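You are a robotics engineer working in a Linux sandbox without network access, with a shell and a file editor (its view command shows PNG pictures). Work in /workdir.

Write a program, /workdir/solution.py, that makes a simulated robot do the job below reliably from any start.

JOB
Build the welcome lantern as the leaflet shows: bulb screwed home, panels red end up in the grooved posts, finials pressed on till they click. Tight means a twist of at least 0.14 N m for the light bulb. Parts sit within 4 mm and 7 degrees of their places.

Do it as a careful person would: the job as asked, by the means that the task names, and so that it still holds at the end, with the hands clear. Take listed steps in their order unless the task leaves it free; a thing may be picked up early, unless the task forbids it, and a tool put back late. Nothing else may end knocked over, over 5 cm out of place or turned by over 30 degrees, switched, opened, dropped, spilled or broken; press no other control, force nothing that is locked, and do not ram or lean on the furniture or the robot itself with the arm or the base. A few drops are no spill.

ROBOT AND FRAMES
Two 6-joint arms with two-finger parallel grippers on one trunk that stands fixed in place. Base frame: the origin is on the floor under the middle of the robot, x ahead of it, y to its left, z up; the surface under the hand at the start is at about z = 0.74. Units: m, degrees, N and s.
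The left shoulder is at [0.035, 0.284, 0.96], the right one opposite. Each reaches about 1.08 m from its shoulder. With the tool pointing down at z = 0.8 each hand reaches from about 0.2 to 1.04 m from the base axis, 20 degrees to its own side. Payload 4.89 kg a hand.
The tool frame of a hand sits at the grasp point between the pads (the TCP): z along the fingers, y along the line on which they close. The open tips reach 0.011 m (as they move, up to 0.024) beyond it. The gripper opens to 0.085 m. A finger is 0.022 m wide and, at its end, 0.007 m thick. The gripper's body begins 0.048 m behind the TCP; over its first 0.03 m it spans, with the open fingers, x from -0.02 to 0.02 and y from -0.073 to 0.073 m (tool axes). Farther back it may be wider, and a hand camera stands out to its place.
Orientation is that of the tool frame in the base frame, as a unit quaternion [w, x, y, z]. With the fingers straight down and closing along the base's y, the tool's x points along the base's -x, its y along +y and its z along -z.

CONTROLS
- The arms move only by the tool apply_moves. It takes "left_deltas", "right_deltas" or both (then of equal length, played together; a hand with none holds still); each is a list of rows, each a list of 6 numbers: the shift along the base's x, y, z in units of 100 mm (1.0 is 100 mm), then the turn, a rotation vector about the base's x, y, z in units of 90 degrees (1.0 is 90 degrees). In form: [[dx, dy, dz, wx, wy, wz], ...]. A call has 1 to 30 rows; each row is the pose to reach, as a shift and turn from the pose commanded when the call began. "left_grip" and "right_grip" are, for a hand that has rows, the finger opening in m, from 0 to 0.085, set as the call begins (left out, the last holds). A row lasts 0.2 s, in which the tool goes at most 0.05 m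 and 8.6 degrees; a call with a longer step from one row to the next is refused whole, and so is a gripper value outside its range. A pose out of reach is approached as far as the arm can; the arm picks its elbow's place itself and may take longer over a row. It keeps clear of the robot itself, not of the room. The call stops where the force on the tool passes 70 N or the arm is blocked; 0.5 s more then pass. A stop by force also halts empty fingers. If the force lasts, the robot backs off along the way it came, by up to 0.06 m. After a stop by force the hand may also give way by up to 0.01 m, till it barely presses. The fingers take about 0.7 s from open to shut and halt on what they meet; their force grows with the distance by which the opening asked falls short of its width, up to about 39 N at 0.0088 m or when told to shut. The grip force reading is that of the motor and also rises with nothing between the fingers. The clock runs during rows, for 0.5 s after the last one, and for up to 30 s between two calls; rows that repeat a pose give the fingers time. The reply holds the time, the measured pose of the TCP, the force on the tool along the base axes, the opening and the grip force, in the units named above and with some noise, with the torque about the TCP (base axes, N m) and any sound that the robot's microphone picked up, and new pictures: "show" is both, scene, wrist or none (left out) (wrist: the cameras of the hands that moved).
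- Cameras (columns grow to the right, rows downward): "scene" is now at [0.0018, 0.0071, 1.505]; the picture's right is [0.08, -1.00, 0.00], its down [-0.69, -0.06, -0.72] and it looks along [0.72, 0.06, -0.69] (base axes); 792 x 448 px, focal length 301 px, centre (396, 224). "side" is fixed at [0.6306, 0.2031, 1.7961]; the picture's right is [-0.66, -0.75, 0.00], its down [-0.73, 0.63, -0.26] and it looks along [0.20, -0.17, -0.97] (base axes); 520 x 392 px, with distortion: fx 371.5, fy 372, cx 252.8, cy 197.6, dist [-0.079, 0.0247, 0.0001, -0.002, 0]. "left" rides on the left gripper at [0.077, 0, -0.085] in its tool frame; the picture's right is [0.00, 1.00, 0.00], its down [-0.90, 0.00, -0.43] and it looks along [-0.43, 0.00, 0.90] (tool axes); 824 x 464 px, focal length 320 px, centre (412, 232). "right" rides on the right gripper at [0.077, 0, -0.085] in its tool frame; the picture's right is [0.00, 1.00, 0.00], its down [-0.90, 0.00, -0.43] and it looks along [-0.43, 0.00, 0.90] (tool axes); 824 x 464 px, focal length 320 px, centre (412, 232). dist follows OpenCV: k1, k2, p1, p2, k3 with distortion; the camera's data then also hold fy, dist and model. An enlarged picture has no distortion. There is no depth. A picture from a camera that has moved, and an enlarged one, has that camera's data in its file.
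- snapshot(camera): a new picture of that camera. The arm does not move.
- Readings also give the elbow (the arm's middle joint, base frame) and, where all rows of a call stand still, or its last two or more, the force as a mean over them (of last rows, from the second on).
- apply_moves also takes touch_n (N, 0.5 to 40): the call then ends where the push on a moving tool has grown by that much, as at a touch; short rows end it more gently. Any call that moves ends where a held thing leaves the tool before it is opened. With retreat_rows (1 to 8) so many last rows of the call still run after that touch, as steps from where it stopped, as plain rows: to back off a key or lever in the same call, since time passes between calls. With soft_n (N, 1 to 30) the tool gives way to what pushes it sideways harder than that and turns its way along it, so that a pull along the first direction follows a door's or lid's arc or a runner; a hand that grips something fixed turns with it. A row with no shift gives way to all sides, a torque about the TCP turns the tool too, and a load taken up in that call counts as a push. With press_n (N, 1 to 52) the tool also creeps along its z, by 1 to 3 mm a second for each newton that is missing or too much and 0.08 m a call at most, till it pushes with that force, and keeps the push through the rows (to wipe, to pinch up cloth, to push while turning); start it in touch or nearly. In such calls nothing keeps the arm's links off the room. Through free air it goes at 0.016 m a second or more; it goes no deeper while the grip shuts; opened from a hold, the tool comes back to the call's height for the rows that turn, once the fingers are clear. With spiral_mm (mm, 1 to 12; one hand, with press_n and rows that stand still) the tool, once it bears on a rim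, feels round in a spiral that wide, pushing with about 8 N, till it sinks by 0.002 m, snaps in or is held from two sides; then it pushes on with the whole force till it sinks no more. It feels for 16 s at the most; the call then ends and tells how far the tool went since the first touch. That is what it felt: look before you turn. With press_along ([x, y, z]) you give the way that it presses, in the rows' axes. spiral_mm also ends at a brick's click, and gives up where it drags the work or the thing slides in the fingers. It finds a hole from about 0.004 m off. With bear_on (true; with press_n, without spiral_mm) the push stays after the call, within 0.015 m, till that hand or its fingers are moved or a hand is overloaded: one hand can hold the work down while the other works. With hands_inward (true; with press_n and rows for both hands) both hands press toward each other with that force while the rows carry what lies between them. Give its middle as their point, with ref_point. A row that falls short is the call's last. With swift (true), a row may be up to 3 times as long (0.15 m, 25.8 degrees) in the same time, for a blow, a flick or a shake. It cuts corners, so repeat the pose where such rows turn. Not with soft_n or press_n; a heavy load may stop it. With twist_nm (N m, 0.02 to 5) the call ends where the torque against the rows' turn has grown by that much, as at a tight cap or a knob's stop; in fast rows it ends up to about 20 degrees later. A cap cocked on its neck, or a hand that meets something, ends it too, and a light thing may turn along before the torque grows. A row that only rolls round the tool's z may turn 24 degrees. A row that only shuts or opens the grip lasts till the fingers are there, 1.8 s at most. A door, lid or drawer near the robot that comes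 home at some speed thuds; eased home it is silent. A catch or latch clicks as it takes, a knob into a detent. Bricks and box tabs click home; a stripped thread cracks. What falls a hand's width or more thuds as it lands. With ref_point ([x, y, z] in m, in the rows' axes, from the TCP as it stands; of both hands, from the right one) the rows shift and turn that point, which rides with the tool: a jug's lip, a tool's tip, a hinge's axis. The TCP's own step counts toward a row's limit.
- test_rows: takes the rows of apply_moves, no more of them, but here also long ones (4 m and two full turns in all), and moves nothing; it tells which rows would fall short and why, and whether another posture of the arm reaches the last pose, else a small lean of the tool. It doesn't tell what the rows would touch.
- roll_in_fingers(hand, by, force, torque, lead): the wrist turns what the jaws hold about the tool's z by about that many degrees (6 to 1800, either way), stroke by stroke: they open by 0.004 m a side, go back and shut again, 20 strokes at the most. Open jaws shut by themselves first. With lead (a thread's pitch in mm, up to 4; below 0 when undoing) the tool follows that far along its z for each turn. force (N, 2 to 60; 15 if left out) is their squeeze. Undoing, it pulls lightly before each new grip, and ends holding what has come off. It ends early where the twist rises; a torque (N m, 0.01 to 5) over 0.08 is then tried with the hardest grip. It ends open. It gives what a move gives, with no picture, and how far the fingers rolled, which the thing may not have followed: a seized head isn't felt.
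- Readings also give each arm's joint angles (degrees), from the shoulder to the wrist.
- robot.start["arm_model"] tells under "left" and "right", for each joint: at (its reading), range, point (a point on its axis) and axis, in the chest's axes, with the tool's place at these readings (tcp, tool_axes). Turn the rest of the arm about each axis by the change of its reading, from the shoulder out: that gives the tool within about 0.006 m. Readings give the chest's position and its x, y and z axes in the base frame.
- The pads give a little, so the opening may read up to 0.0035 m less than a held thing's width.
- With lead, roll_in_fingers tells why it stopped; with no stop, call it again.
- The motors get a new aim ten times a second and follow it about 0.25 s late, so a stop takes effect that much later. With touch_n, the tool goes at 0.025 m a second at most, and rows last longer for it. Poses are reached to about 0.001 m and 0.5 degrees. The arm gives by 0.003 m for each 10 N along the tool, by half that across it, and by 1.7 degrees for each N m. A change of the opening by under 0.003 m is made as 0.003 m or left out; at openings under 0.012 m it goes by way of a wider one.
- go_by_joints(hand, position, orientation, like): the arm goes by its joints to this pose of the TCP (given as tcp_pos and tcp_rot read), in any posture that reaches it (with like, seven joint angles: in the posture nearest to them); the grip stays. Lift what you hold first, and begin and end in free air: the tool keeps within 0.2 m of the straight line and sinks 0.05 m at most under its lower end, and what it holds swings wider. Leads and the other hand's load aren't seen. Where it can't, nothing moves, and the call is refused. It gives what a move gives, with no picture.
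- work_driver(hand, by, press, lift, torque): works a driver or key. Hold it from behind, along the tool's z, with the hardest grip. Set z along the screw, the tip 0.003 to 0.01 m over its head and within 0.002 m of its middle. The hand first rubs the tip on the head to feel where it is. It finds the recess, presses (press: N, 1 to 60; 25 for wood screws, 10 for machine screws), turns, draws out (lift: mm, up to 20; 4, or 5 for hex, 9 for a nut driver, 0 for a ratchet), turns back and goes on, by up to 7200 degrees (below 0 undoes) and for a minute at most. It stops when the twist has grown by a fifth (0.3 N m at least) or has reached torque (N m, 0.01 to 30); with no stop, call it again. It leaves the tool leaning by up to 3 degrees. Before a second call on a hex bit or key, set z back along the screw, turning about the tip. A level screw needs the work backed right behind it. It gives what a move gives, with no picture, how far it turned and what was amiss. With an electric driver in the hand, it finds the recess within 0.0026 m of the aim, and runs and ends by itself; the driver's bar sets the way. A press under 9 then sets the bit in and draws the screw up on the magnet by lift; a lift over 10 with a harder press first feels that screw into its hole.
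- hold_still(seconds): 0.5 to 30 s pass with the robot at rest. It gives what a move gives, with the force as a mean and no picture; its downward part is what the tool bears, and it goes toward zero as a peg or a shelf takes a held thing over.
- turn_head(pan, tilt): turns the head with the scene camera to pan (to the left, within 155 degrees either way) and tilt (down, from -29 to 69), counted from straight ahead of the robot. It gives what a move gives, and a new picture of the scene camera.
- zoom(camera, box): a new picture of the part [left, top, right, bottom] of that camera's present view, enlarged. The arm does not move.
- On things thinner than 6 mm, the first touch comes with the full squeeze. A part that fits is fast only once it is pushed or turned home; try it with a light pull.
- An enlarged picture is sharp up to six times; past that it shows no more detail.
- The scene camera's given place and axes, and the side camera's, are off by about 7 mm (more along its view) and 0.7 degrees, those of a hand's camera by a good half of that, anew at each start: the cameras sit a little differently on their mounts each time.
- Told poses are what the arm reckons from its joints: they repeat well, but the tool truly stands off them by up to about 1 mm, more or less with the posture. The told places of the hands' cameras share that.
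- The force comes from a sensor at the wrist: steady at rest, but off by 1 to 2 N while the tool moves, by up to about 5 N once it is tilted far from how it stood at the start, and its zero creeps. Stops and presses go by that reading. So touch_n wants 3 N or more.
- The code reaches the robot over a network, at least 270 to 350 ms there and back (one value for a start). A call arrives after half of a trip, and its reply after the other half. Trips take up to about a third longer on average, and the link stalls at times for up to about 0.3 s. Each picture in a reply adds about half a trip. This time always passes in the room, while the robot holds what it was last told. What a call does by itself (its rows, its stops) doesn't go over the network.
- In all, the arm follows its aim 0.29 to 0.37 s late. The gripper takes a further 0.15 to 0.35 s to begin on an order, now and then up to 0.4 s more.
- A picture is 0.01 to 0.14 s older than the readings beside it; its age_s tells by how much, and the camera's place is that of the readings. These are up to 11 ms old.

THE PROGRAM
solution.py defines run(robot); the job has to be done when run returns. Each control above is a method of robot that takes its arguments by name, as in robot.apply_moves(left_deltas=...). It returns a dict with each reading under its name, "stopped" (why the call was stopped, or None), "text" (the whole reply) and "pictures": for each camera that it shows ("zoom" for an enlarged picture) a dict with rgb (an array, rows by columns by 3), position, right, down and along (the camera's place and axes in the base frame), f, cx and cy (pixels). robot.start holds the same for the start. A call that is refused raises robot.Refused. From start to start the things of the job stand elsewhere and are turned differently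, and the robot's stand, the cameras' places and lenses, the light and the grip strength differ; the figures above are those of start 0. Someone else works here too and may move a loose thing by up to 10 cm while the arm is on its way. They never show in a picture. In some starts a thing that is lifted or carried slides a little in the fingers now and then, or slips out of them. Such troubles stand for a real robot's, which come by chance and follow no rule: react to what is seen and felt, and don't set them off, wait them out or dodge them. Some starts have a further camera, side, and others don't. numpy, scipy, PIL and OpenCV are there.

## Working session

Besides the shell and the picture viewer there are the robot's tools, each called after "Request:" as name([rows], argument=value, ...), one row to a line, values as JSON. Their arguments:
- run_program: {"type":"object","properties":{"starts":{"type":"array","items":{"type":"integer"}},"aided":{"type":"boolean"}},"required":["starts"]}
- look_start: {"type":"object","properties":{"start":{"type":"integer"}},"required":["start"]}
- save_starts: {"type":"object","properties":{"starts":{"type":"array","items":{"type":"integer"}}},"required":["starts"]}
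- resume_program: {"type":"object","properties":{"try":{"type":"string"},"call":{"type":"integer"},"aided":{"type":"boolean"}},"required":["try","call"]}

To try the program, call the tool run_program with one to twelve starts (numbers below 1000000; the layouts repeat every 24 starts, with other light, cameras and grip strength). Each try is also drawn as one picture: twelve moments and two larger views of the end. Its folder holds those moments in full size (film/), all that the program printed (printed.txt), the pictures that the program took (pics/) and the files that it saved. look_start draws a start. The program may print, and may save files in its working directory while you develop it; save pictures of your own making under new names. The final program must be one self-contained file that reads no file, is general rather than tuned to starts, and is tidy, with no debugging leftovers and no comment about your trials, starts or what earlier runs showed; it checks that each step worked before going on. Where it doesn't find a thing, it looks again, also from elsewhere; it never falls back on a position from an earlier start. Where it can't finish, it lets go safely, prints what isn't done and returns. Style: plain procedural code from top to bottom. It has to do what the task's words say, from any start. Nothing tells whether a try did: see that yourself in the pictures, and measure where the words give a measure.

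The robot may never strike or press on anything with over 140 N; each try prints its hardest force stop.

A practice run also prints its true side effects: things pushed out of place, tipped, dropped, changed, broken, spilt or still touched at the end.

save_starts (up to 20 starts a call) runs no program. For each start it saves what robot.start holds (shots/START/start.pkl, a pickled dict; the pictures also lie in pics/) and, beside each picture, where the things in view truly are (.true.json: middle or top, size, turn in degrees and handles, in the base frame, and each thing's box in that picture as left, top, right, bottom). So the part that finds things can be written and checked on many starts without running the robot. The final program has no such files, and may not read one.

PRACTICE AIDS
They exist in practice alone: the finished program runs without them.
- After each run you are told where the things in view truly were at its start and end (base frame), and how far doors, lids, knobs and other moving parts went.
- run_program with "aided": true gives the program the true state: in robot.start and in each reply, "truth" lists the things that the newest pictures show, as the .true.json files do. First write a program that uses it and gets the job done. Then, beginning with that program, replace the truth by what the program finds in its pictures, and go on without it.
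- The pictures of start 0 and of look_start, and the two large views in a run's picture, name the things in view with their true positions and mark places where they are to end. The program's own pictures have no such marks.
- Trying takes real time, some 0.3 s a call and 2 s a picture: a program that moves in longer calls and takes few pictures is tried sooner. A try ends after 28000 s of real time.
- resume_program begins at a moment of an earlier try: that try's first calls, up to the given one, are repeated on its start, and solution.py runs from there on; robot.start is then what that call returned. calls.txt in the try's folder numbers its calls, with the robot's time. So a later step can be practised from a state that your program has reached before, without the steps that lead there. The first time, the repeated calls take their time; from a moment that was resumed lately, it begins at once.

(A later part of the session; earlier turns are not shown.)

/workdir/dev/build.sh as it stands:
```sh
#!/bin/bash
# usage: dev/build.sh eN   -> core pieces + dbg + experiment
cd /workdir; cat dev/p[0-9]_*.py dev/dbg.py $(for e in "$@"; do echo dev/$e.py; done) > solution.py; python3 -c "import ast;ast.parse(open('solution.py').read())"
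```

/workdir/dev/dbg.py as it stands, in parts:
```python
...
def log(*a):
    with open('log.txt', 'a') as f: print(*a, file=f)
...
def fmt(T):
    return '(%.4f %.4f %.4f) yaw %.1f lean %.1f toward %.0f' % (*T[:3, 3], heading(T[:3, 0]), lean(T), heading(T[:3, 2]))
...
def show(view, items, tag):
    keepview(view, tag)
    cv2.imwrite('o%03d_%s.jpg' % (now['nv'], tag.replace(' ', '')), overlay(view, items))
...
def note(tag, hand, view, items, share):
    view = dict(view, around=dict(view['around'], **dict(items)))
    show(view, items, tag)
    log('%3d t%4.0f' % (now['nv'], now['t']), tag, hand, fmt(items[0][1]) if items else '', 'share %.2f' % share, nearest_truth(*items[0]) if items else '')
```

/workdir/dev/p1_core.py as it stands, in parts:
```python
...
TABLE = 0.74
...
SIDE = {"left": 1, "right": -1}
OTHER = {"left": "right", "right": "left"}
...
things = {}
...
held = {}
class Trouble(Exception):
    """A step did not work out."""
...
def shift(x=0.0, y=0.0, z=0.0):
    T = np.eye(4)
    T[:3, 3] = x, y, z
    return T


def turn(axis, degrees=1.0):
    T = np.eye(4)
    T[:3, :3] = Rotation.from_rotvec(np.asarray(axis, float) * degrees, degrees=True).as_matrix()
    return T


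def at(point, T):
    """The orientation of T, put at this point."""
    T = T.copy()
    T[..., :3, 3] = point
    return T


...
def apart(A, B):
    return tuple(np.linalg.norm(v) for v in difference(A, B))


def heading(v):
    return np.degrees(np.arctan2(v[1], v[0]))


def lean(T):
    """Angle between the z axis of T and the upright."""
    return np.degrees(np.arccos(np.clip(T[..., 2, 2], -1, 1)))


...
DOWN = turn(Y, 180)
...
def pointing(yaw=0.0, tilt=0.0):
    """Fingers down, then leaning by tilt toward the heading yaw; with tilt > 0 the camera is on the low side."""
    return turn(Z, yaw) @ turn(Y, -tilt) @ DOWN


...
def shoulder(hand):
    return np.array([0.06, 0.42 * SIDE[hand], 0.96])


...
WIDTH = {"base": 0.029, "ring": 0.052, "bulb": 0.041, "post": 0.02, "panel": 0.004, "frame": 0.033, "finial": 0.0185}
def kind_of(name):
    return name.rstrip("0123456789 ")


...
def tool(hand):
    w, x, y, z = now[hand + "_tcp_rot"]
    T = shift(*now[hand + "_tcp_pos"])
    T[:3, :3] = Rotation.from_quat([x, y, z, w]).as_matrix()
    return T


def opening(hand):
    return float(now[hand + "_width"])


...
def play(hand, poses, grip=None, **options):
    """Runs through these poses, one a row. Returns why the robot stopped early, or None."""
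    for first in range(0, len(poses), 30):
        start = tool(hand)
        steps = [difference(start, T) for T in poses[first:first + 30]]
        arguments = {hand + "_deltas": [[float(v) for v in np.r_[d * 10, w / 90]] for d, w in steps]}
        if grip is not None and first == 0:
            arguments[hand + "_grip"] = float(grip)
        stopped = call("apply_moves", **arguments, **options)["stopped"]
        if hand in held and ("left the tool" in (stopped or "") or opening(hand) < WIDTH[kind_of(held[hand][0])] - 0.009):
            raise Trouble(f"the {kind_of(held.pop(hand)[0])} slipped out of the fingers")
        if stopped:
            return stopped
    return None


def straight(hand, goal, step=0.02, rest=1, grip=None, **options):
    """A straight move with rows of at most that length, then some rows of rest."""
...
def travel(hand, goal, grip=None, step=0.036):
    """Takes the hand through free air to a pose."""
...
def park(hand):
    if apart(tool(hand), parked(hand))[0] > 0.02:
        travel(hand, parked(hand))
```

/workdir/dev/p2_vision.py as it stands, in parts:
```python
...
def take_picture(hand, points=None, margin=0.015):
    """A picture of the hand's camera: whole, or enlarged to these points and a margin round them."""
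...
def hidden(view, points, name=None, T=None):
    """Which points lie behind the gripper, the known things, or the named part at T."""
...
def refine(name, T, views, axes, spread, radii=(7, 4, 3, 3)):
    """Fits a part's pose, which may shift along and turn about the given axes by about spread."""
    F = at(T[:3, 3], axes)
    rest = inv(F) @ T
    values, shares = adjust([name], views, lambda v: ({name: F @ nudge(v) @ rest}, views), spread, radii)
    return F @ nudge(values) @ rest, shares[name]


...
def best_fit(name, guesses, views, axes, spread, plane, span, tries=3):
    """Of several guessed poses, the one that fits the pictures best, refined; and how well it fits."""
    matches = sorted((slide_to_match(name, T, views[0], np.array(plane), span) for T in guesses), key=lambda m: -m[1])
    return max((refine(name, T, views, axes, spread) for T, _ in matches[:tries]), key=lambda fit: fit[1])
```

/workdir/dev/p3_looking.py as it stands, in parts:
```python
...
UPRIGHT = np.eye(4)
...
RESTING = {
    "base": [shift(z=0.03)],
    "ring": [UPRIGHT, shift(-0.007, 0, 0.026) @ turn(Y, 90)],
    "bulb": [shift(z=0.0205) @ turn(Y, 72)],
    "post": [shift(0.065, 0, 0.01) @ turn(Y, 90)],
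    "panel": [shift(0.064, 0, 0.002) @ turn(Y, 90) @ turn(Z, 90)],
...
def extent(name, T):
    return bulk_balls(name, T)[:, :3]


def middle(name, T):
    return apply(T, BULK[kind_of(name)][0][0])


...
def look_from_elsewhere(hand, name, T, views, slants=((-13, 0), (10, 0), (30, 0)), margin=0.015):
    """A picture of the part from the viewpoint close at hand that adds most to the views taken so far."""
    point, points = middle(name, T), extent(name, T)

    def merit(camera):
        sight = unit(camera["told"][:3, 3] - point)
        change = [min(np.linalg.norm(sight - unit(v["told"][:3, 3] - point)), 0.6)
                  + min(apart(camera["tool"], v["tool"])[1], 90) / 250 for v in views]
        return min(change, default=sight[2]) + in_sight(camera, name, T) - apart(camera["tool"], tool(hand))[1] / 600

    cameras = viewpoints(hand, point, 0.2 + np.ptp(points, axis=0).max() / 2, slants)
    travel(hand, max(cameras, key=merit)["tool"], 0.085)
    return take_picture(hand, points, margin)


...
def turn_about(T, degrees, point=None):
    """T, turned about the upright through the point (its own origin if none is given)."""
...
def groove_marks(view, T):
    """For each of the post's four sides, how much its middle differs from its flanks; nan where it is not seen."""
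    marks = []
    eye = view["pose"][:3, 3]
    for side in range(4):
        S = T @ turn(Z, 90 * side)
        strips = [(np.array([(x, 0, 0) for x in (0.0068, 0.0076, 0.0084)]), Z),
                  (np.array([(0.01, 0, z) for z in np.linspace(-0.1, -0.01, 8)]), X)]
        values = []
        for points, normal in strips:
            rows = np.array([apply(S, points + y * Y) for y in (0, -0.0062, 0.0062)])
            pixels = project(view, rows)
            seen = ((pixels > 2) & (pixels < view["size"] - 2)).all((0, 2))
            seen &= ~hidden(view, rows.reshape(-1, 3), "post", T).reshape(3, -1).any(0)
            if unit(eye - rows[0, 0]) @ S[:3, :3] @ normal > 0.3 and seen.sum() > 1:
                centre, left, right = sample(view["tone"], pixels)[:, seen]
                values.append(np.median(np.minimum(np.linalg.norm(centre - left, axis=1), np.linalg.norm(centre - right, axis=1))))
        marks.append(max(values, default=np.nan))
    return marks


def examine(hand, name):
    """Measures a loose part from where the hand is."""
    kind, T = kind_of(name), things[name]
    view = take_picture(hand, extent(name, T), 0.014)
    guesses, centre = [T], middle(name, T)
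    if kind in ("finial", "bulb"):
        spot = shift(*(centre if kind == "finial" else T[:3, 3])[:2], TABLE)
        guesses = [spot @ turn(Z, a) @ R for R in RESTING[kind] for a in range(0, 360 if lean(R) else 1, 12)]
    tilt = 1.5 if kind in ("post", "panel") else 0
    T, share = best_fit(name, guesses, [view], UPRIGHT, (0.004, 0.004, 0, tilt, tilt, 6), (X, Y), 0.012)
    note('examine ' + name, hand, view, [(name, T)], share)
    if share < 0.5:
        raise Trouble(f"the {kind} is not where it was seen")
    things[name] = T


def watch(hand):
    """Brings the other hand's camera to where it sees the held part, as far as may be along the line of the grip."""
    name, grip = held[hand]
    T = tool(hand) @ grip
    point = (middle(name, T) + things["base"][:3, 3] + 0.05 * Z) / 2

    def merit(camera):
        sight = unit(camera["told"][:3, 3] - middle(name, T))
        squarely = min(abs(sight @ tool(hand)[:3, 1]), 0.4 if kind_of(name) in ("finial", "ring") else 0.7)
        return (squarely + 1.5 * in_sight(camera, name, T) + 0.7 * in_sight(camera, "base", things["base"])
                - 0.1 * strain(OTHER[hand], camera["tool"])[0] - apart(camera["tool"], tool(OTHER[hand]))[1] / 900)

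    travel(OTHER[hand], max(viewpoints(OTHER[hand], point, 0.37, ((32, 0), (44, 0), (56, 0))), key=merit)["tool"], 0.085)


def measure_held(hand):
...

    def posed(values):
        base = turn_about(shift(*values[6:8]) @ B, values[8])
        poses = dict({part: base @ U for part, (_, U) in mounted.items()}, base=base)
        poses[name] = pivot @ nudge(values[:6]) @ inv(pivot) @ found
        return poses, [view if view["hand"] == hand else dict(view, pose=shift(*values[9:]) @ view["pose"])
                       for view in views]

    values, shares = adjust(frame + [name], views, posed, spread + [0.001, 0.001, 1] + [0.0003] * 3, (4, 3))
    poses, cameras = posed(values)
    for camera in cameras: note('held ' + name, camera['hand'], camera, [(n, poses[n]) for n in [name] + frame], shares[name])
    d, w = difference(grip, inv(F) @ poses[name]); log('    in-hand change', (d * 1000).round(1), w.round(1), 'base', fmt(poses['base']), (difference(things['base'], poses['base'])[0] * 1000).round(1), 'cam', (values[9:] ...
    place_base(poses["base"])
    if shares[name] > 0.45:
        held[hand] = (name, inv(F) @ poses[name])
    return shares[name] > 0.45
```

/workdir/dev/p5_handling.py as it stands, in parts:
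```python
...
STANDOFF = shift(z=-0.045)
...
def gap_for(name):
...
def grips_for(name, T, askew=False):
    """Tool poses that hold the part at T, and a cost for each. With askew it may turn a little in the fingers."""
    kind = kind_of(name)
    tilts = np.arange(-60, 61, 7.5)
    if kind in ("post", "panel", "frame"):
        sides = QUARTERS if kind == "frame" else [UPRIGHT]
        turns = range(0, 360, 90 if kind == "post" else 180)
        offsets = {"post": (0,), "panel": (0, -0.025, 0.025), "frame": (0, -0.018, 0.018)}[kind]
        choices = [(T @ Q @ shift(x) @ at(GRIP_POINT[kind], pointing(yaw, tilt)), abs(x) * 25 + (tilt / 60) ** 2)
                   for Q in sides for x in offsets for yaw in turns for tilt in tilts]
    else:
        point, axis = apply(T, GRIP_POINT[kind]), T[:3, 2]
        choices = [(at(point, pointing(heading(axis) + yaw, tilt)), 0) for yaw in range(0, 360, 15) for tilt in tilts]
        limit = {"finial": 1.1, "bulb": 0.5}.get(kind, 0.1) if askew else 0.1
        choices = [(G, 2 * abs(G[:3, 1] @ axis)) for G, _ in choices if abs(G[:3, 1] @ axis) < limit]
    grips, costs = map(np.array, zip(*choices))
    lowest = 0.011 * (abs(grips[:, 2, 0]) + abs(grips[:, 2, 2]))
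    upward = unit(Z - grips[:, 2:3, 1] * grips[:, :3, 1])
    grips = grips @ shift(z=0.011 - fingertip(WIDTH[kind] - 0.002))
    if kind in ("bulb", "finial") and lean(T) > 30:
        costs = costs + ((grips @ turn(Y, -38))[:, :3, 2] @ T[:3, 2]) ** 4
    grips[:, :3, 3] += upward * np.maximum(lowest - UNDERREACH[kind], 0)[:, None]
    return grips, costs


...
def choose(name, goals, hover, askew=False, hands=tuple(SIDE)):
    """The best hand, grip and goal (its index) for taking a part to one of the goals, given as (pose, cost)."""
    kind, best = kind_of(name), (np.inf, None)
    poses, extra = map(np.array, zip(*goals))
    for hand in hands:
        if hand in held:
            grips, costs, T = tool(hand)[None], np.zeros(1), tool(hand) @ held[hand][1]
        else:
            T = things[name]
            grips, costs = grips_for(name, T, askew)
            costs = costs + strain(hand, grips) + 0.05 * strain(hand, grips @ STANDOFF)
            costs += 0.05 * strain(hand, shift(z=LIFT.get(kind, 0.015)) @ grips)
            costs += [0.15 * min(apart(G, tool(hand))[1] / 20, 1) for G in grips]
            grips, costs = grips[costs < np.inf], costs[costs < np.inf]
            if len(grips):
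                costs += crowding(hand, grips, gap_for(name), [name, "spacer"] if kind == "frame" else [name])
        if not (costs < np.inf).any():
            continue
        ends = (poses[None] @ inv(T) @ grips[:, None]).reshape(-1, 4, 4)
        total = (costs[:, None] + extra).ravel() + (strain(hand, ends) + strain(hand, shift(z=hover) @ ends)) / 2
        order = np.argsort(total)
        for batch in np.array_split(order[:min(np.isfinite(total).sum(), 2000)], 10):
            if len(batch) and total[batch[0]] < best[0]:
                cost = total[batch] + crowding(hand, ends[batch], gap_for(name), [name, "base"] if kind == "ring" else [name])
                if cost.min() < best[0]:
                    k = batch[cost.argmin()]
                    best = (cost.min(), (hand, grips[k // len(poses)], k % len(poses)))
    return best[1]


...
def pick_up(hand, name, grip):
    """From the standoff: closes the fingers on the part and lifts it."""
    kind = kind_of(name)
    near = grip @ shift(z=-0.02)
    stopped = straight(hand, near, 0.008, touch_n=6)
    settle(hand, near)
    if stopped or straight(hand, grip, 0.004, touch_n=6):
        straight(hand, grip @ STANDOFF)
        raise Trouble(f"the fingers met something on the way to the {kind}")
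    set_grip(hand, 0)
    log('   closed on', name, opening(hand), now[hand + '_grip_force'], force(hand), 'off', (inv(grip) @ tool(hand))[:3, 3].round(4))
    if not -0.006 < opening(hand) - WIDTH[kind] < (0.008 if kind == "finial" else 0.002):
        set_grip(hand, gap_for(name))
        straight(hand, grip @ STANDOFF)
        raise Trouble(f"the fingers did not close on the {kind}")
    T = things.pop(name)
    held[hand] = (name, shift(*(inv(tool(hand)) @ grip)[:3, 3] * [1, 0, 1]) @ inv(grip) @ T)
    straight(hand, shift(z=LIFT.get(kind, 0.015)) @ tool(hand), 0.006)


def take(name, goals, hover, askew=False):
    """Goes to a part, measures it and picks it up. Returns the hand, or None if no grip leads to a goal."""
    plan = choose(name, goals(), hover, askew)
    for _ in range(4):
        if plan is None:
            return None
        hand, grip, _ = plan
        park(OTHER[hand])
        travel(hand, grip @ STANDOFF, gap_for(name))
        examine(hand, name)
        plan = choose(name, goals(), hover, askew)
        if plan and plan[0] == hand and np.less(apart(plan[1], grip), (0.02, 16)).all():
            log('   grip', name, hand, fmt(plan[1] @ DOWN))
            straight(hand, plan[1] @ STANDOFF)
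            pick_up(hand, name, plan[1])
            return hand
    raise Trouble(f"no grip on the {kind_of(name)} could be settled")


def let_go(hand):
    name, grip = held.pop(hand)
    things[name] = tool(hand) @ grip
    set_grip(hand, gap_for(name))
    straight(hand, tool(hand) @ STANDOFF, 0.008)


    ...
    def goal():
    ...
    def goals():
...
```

```bash
cd /workdir; for s in 0 1; do grep -v "^post\|^panel\|^finial\|^bulb\|^frame\|^ring\|^base\|^spacer\|^leaf\|cal view" runs/014_start$s/log.txt | cut -c1-210; done
```

```text
calibrated left 6 [-0.0001, -0.0012, 0.0025, 0.2636, 0.1468, 0.1449, -0.0, 0.0002, 0.2117] {'base': np.float64(0.911637940016351)}
calibrated right 6 [-0.0001, -0.0026, -0.0067, -0.0208, -0.121, -0.0319, 0.0001, 0.0001, -0.2045] {'base': np.float64(0.8832269112205098)}
 13 t 106 examine base left (0.7510 -0.0011 0.7700) yaw -117.8 lean 0.0 toward 0 share 0.89 truth [0.751, -0.001, 0.768] yaw -118.0 tilt 0
 14 t 119 examine base right (0.7512 -0.0007 0.7700) yaw -118.1 lean 0.0 toward 0 share 0.89 truth [0.751, -0.001, 0.768] yaw -118.0 tilt 0
   grip base right (0.7512 -0.0007 0.7989) yaw 0.0 lean 0.0 toward 180
   closed on base 0.0255 38.7 [-0.2 -1.9 -0.4] off [ 0.0006  0.0002 -0.0003]
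   set down base (0.6800 0.0000 0.7700) yaw -118.0 lean 0.0 toward 0 left 0.001
 15 t 147 moved base right (0.6799 0.0001 0.7700) yaw -112.7 lean 0.0 toward 0 share 0.92 truth [0.68, 0.0, 0.768] yaw -112.0 tilt 0
===== ring
 16 t 162 examine ring left (0.6334 -0.2376 0.7400) yaw -141.4 lean 0.0 toward 0 share 0.72 truth [0.634, -0.237, 0.747] yaw -141.0 tilt 0
 17 t 176 examine ring right (0.6340 -0.2375 0.7400) yaw -141.0 lean 0.0 toward 0 share 0.71 truth [0.634, -0.237, 0.747] yaw -141.0 tilt 0
   grip ring right (0.6340 -0.2375 0.7631) yaw 0.0 lean 0.0 toward 180
   closed on ring 0.0475 38.9 [0.5 0.  0.1] off [-0.0004 -0.0004  0.0004]
 18 t 201 held ring left (0.6800 0.0002 0.8095) yaw -113.3 lean 1.7 toward -167 share 0.75 truth [0.68, 0.0, 0.816] yaw -113.0 tilt 1
 19 t 201 held ring right (0.6800 0.0002 0.8095) yaw -113.3 lean 1.7 toward -167 share 0.75 truth [0.68, 0.0, 0.816] yaw -113.0 tilt 1
 20 t 201 held ring left (0.6800 0.0002 0.8095) yaw -113.3 lean 1.7 toward -167 share 0.75 truth [0.68, 0.0, 0.816] yaw -113.0 tilt 1
 21 t 201 held ring right (0.6800 0.0002 0.8095) yaw -113.3 lean 1.7 toward -167 share 0.75 truth [0.68, 0.0, 0.816] yaw -113.0 tilt 1
    in-hand change [-0.1  0.4 -0.7] [ 0.1 -1.3  0. ] base (0.6801 0.0002 0.7700) yaw -112.6 lean 0.0 toward 0 [0.2 0.2 0. ] cam [0.2 0.3 0.4] {'base': 0.79, 'ring': 0.75}
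   lowered ring left 0.001 [ 0.1 -0.9  1.9] side [-0.2 -0.3  1. ]
===== bulb
 22 t 229 examine bulb left (0.9394 0.1458 0.7605) yaw -58.7 lean 72.0 toward -59 share 0.77 truth [0.933, 0.158, 0.756] yaw 88.0 tilt 72
 23 t 235 examine bulb left (0.9398 0.1463 0.7605) yaw -59.2 lean 72.0 toward -59 share 0.68 truth [0.933, 0.158, 0.756] yaw 88.0 tilt 72
   grip bulb left (0.9383 0.1489 0.7723) yaw 120.8 lean 15.0 toward 121
   closed on bulb 0.04 39.2 [-0.3  0.8  1.2] off [-0.0006 -0.0003  0.0003]
   set down bulb (0.6800 0.4200 0.7605) yaw 179.9 lean 72.0 toward -180 left 0.0001
 24 t 269 examine bulb left (0.6798 0.4206 0.7605) yaw -154.1 lean 72.0 toward -154 share 0.79 truth [0.694, 0.421, 0.756] yaw -27.0 tilt 72
 25 t 276 examine bulb left (0.6803 0.4205 0.7605) yaw -179.1 lean 72.0 toward -179 share 0.73 truth [0.694, 0.421, 0.756] yaw -27.0 tilt 72
 26 t 283 examine bulb left (0.6804 0.4207 0.7605) yaw 157.6 lean 72.0 toward 158 share 0.71 truth [0.694, 0.421, 0.756] yaw -27.0 tilt 72
 27 t 290 examine bulb left (0.6805 0.4206 0.7605) yaw -178.9 lean 72.0 toward -179 share 0.74 truth [0.694, 0.421, 0.756] yaw -27.0 tilt 72
TROUBLE bulb no grip on the bulb could be settled None
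[([0.694, 0.421, 0.756], -27.0, 72)]
calibrated left 5 [0.0018, -0.001, -0.0041, -0.0402, -0.1861, -0.0357, -0.0003, -0.0017, -0.1713] {'base': np.float64(0.9060092090606914)}
calibrated right 5 [0.0019, -0.0014, -0.0004, -0.0269, -0.0265, 0.1674, -0.0001, 0.0017, 0.1401] {'base': np.float64(0.8835418509172516)}
 11 t  98 examine finial 2 left (0.6237 -0.0958 0.7483) yaw -162.9 lean 84.0 toward -163 share 0.82 truth [0.612, -0.099, 0.749] yaw 18.0 tilt 84
 12 t 111 examine finial 2 right (0.6236 -0.0945 0.7483) yaw -161.2 lean 84.0 toward -161 share 0.86 truth [0.612, -0.099, 0.749] yaw 18.0 tilt 84
   grip finial 2 right (0.6102 -0.0991 0.7678) yaw 18.8 lean 7.5 toward 19
   closed on finial 2 0.0187 40.3 [-0.9 -0.2 -0.3] off [-0.0002 -0.0001  0.    ]
   set down finial 2 (0.6918 -0.2977 0.7483) yaw -170.9 lean 84.0 toward -169 left -0.0002
 13 t 150 examine bulb left (0.7249 -0.0092 0.7605) yaw 61.0 lean 72.0 toward 61 share 0.78 truth [0.718, -0.02, 0.756] yaw -147.0 tilt 72
 14 t 156 examine bulb left (0.7245 -0.0093 0.7605) yaw 60.9 lean 72.0 toward 61 share 0.72 truth [0.718, -0.02, 0.756] yaw -147.0 tilt 72
   grip bulb left (0.7237 -0.0106 0.7722) yaw -119.1 lean 7.5 toward -119
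   closed on bulb 0.04 39.8 [0.4 0.6 0.5] off [ 0.0001  0.0004 -0.0002]
   set down bulb (0.6800 0.3900 0.7605) yaw 178.2 lean 72.0 toward 177 left 0.0001
 15 t 196 examine ring right (0.6758 0.1108 0.7400) yaw 85.6 lean 0.0 toward 0 share 0.68 truth [0.676, 0.111, 0.747] yaw 85.0 tilt 0
 16 t 209 examine ring left (0.6761 0.1098 0.7400) yaw 85.9 lean 0.0 toward 0 share 0.69 truth [0.676, 0.111, 0.747] yaw 85.0 tilt 0
   grip ring left (0.6761 0.1098 0.7631) yaw 0.0 lean 0.0 toward 180
   closed on ring 0.0481 39.6 [ 0.2 -0.1  0.5] off [-0.0003  0.0002  0.0002]
   set down ring (0.7900 0.4100 0.7400) yaw 89.2 lean 0.0 toward 0 left -0.0
 17 t 243 examine base left (0.8676 0.0575 0.7700) yaw -9.1 lean 0.0 toward 0 share 0.88 truth [0.868, 0.059, 0.768] yaw -9.0 tilt 0
   grip base left (0.8659 0.0575 0.7992) yaw 0.0 lean 7.5 toward 180
   closed on base 0.0265 39.6 [-2.8  0.8  0.1] off [ 0.0007 -0.     -0.0004]
   set down base (0.6800 0.0000 0.7700) yaw -9.0 lean 0.0 toward 0 left 0.0001
 18 t 274 moved base left (0.6805 -0.0002 0.7700) yaw -9.5 lean 0.0 toward 0 share 0.95 truth [0.68, 0.001, 0.768] yaw -9.0 tilt 0
===== ring
 19 t 279 examine ring left (0.7910 0.4101 0.7400) yaw 89.0 lean 0.0 toward 0 share 0.69 truth [0.79, 0.411, 0.747] yaw 89.0 tilt 0
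   grip ring left (0.7910 0.4101 0.7631) yaw 15.0 lean 0.0 toward -165
   closed on ring 0.0447 39.6 [0.4 0.5 0.2] off [ 0.0002 -0.0001 -0.0002]
TROUBLE ring the fingers did not close on the ring None
[([0.789, 0.41, 0.747], 82.0, 0)]
```

```bash
cd /workdir && python3 - <<'EOF'
s=open('dev/p3_looking.py').read()
a=s.index("def examine("); b=s.index("def watch(")
s=s[:a]+'''def examine(name, views):
    """Measures a loose part anew. In a first view it is sought more widely; later ones are taken together."""
    kind, T = kind_of(name), things[name]
    if len(views) == 1:
        guesses = [turn_about(T, a, middle(name, T)) for a in (0, -5, 5)]
        if kind in ("finial", "bulb"):
            spot = shift(*middle(name, T)[:2], TABLE)
            guesses += [spot @ turn(Z, a) @ R for R in RESTING[kind] for a in range(0, 360 if lean(R) else 1, 12)]
        T, share = best_fit(name, guesses, views, UPRIGHT, (0.004, 0.004, 0, 0, 0, 6), (X, Y), 0.012)
    else:
        T, share = refine(name, T, views, UPRIGHT, (0.002, 0.002, 0.001, 2, 2, 4))
        share = min(share, refine(name, T, views[-1:], UPRIGHT, [0.0003] * 3 + [0] * 3, (3,))[1])
    note('examine ' + name, views[-1]['hand'], views[-1], [(name, T)], share)
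    if kind == 'post': log('      grooves', np.round(groove_marks(dict(views[-1], around=dict(views[-1]['around'], **{name: T})), T), 1))
    if share < 0.45:
        raise Trouble(f"the {kind} is not where it was seen")
    things[name] = T


'''+s[b:]
s=s.replace("[0.0003] * 3, (4, 3))","[0.0008] * 3, (4, 3))")
s=s.replace('''seen &= ~hidden(view, rows.reshape(-1, 3), "post", T)''','''seen &= ~hidden(view, rows.reshape(-1, 3))''')
s=s.replace("    for camera in cameras: note('held ' + name, camera['hand'], camera, [(n, poses[n]) for n in [name] + frame], shares[name])","    for camera in cameras[1:]: show(dict(camera, around=dict(camera['around'], **poses)), [(n, poses[n]) for n in [name] + frame], 'held ' + name)\n    note('held ' + name, cameras[0]['hand'], cameras[0], [(n, poses[n]) for n in [name] + frame], shares[name])")
s=s.replace('''    travel(hand, max(cameras, key=merit)["tool"], 0.085)''','''    travel(hand, max(cameras, key=merit)["tool"], 0.085)''')
open('dev/p3_looking.py','w').write(s)
s=open('dev/p5_handling.py').read()
a=s.index("def take("); b=s.index("def let_go(")
s=s[:a]+'''def take(name, goals, hover, askew=False):
    """Goes to a part, measures it and picks it up. Returns the hand, or None if no grip leads to a goal."""
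    plan = choose(name, goals(), hover, askew)
    hand = plan[0] if plan else min(SIDE, key=lambda h: np.linalg.norm(things[name][:3, 3] - shoulder(h)))
    for _ in SIDE:
        park(OTHER[hand])
        views = [look_from_elsewhere(hand, name, things[name], [])]
        examine(name, views)
        plan = choose(name, goals(), hover, askew, [hand]) or choose(name, goals(), hover, askew, [OTHER[hand]])
        if plan is None or plan[0] == hand:
            break
        hand = plan[0]
    if plan is None:
        return None
    travel(hand, plan[1] @ STANDOFF, gap_for(name))
    views.append(take_picture(hand, extent(name, things[name]), 0.01))
    examine(name, views)
    grip = min(grips_for(name, things[name], askew)[0], key=lambda G: np.dot(apart(G, plan[1]), (1, 0.002)))
    log('   grip', name, hand, fmt(grip @ DOWN), np.round(apart(grip, plan[1]), 4))
    straight(hand, grip @ STANDOFF)
    pick_up(hand, name, grip)
    return hand


'''+s[b:]
s=s.replace('''            costs += [0.15 * min(apart(G, tool(hand))[1] / 20, 1) for G in grips]
''','''            costs += 2 * max(-SIDE[hand] * T[1, 3], 0)
''')
s=s.replace('''    if not -0.006 < opening(hand) - WIDTH[kind] < (0.008 if kind == "finial" else 0.002):''','''    if not 0.6 * WIDTH[kind] < opening(hand) < WIDTH[kind] + (0.008 if kind == "finial" else 0.002):''')
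s=s.replace('''choices = [(at(point, pointing(heading(axis) + yaw, tilt)), 0) for yaw in range(0, 360, 15) for tilt in tilts]''','''along = heading(axis) if lean(T) > 20 else 0
        choices = [(at(point, pointing(along + yaw, tilt)), 0) for yaw in range(0, 360, 15) for tilt in tilts]''')
open('dev/p5_handling.py','w').write(s)
s=open('dev/p1_core.py').read()
s=s.replace("opening(hand) < WIDTH[kind_of(held[hand][0])] - 0.009","opening(hand) < WIDTH[kind_of(held[hand][0])] / 2")
open('dev/p1_core.py','w').write(s)
EOF
dev/build.sh e10
```

```text
(no output)
```

Request:
run_program(starts=[0,1], aided=true)

```text
start 0: the program ran to its end; ended at 152 s after 66 calls; force stops 0; side effects: none; picture: runs/015_start0/film.png
truly, at the start (base frame, m): lantern base middle [0.751, -0.001, 0.768], turned -118.0 degrees; brass ring middle [0.634, -0.237, 0.747], turned -141.0 degrees; grooved post middle [0.871, 0.448, 0.828], turned -89.0 degrees; silk panel middle [0.863, -0.199, 0.809], turned -2.0 degrees; grooved post middle [0.872, 0.398, 0.828], turned 1.0 degrees; silk panel middle [0.861, -0.249, 0.809], turned -2.0 degrees; grooved post middle [0.873, 0.348, 0.828], turned -89.0 degrees; silk panel middle [0.859, -0.298, 0.809], turned -2.0 degrees; grooved post middle [0.874, 0.298, 0.828], turned 91.0 degrees; silk panel middle [0.857, -0.343, 0.809], turned -2.0 degrees; top frame middle [0.695, 0.281, 0.758], turned -96.0 degrees; light bulb middle [0.933, 0.158, 0.756], turned 88.0 degrees; brass finial middle [0.726, 0.149, 0.749], turned -85.0 degrees; brass finial middle [1.037, 0.008, 0.749], turned 134.0 degrees; brass finial middle [0.651, -0.135, 0.749], turned -126.0 degrees; brass finial middle [0.64, -0.329, 0.749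], turned -75.0 degrees
truly, at the end (base frame, m): lantern base middle [0.68, 0.0, 0.768], turned -127.0 degrees; brass ring middle [0.634, -0.238, 0.747], turned -142.0 degrees; grooved post middle [0.871, 0.448, 0.828], turned -89.0 degrees; silk panel middle [0.863, -0.199, 0.809], turned -2.0 degrees; grooved post middle [0.872, 0.398, 0.828], turned 1.0 degrees; silk panel middle [0.861, -0.249, 0.809], turned -2.0 degrees; grooved post middle [0.873, 0.348, 0.828], turned -89.0 degrees; silk panel middle [0.859, -0.298, 0.809], turned -2.0 degrees; grooved post middle [0.874, 0.298, 0.828], turned 91.0 degrees; silk panel middle [0.857, -0.343, 0.809], turned -2.0 degrees; top frame middle [0.695, 0.281, 0.758], turned -96.0 degrees; light bulb middle [0.933, 0.158, 0.756], turned 88.0 degrees; brass finial middle [0.726, 0.149, 0.749], turned -85.0 degrees; brass finial middle [1.037, 0.008, 0.749], turned 134.0 degrees; brass finial middle [0.651, -0.135, 0.749], turned -126.0 degrees; brass finial middle [0.64, -0.329, 0.749], turned -75.0 degrees
TROUBLE ring the ring slipped out of the fingers

start 1: the program ran to its end; ended at 1238 s after 546 calls; force stops 0; side effects: wl finial3 is still touched; picture: runs/015_start1/film.png
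truly, at the start (base frame, m): lantern base middle [0.868, 0.059, 0.768], turned -9.0 degrees; brass ring middle [0.676, 0.111, 0.747], turned 85.0 degrees; grooved post middle [0.952, 0.393, 0.828], turned -114.0 degrees; silk panel middle [0.894, -0.173, 0.809], turned 9.0 degrees; grooved post middle [0.932, 0.347, 0.828], turned -24.0 degrees; silk panel middle [0.902, -0.222, 0.809], turned 9.0 degrees; grooved post middle [0.911, 0.301, 0.828], turned -114.0 degrees; silk panel middle [0.909, -0.272, 0.809], turned 9.0 degrees; grooved post middle [0.891, 0.256, 0.828], turned 66.0 degrees; silk panel middle [0.916, -0.316, 0.809], turned 9.0 degrees; top frame middle [0.713, 0.256, 0.758], turned -84.0 degrees; light bulb middle [0.718, -0.02, 0.756], turned -147.0 degrees; brass finial middle [0.758, -0.218, 0.749], turned -74.0 degrees; brass finial middle [0.612, -0.099, 0.749], turned 18.0 degrees; brass finial middle [0.616, -0.236, 0.752], turned -110.0 degrees; brass finial middle [0.778, -0.279, 0.749], turned 76.0 degrees
truly, at the end (base frame, m): lantern base middle [0.68, 0.001, 0.768], turned -10.0 degrees; brass ring middle [0.68, 0.002, 0.777], turned 65.0 degrees; grooved post middle [0.725, -0.062, 0.836], turned 80.0 degrees; silk panel middle [0.734, -0.008, 0.834], turned 80.0 degrees; grooved post middle [0.635, 0.065, 0.836], turned -98.0 degrees; silk panel middle [0.627, 0.011, 0.834], turned 80.0 degrees; grooved post middle [0.743, 0.046, 0.836], turned 170.0 degrees; silk panel middle [0.689, 0.056, 0.834], turned -9.0 degrees; grooved post middle [0.617, -0.043, 0.836], turned -10.0 degrees; silk panel middle [0.672, -0.052, 0.834], turned -10.0 degrees; top frame middle [0.679, 0.001, 0.904], turned -100.0 degrees; light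 bulb middle [0.68, 0.001, 0.815], turned -162.0 degrees; brass finial middle [0.758, -0.218, 0.749], turned -74.0 degrees; brass finial middle [0.678, -0.297, 0.749], turned 77.0 degrees; brass finial middle [0.724, -0.063, 0.944], turned -90.0 degrees; brass finial middle [0.617, -0.043, 0.921], turned -145.0 degrees
TROUBLE finial 1 the finial does not go into its place
```

```bash
cd /workdir && ls dev runs && wc -l dev/*.py
```

```text
dev:
build.sh
dbg.py
e1.py
e10.py
e2.py
e3.py
e4.py
e5.py
e6.py
e7.py
e8.py
e9.py
ecommon.py
fit0.py
k0l.npy
k0r.npy
lib0.py
m1.py
m2.py
m3.py
m4.py
m5.py
off.py
p1_core.py
p2_vision.py
p3_looking.py
p5_handling.py
t1.py
t2.py
t3.py
t4.py

runs:
002_start0
003_start0
004_start0
005_start0
006_start24
006_start25
006_start26
006_start27
006_start28
006_start29
007_start0
008_start0
009_start0
010_start0
011_start0
012_start0
013_start0
014_start0
014_start1
015_start0
015_start1
   49 dev/dbg.py
   31 dev/e1.py
   72 dev/e10.py
   30 dev/e2.py
   32 dev/e3.py
   14 dev/e4.py
   63 dev/e5.py
   25 dev/e6.py
    8 dev/e7.py
   35 dev/e8.py
   26 dev/e9.py
   14 dev/ecommon.py
   60 dev/fit0.py
   57 dev/lib0.py
   18 dev/m1.py
   20 dev/m2.py
   47 dev/m3.py
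   34 dev/m4.py
   38 dev/m5.py
   24 dev/off.py
  349 dev/p1_core.py
  288 dev/p2_vision.py
  199 dev/p3_looking.py
  260 dev/p5_handling.py
   18 dev/t1.py
   15 dev/t2.py
   16 dev/t3.py
   13 dev/t4.py
 1855 total
```

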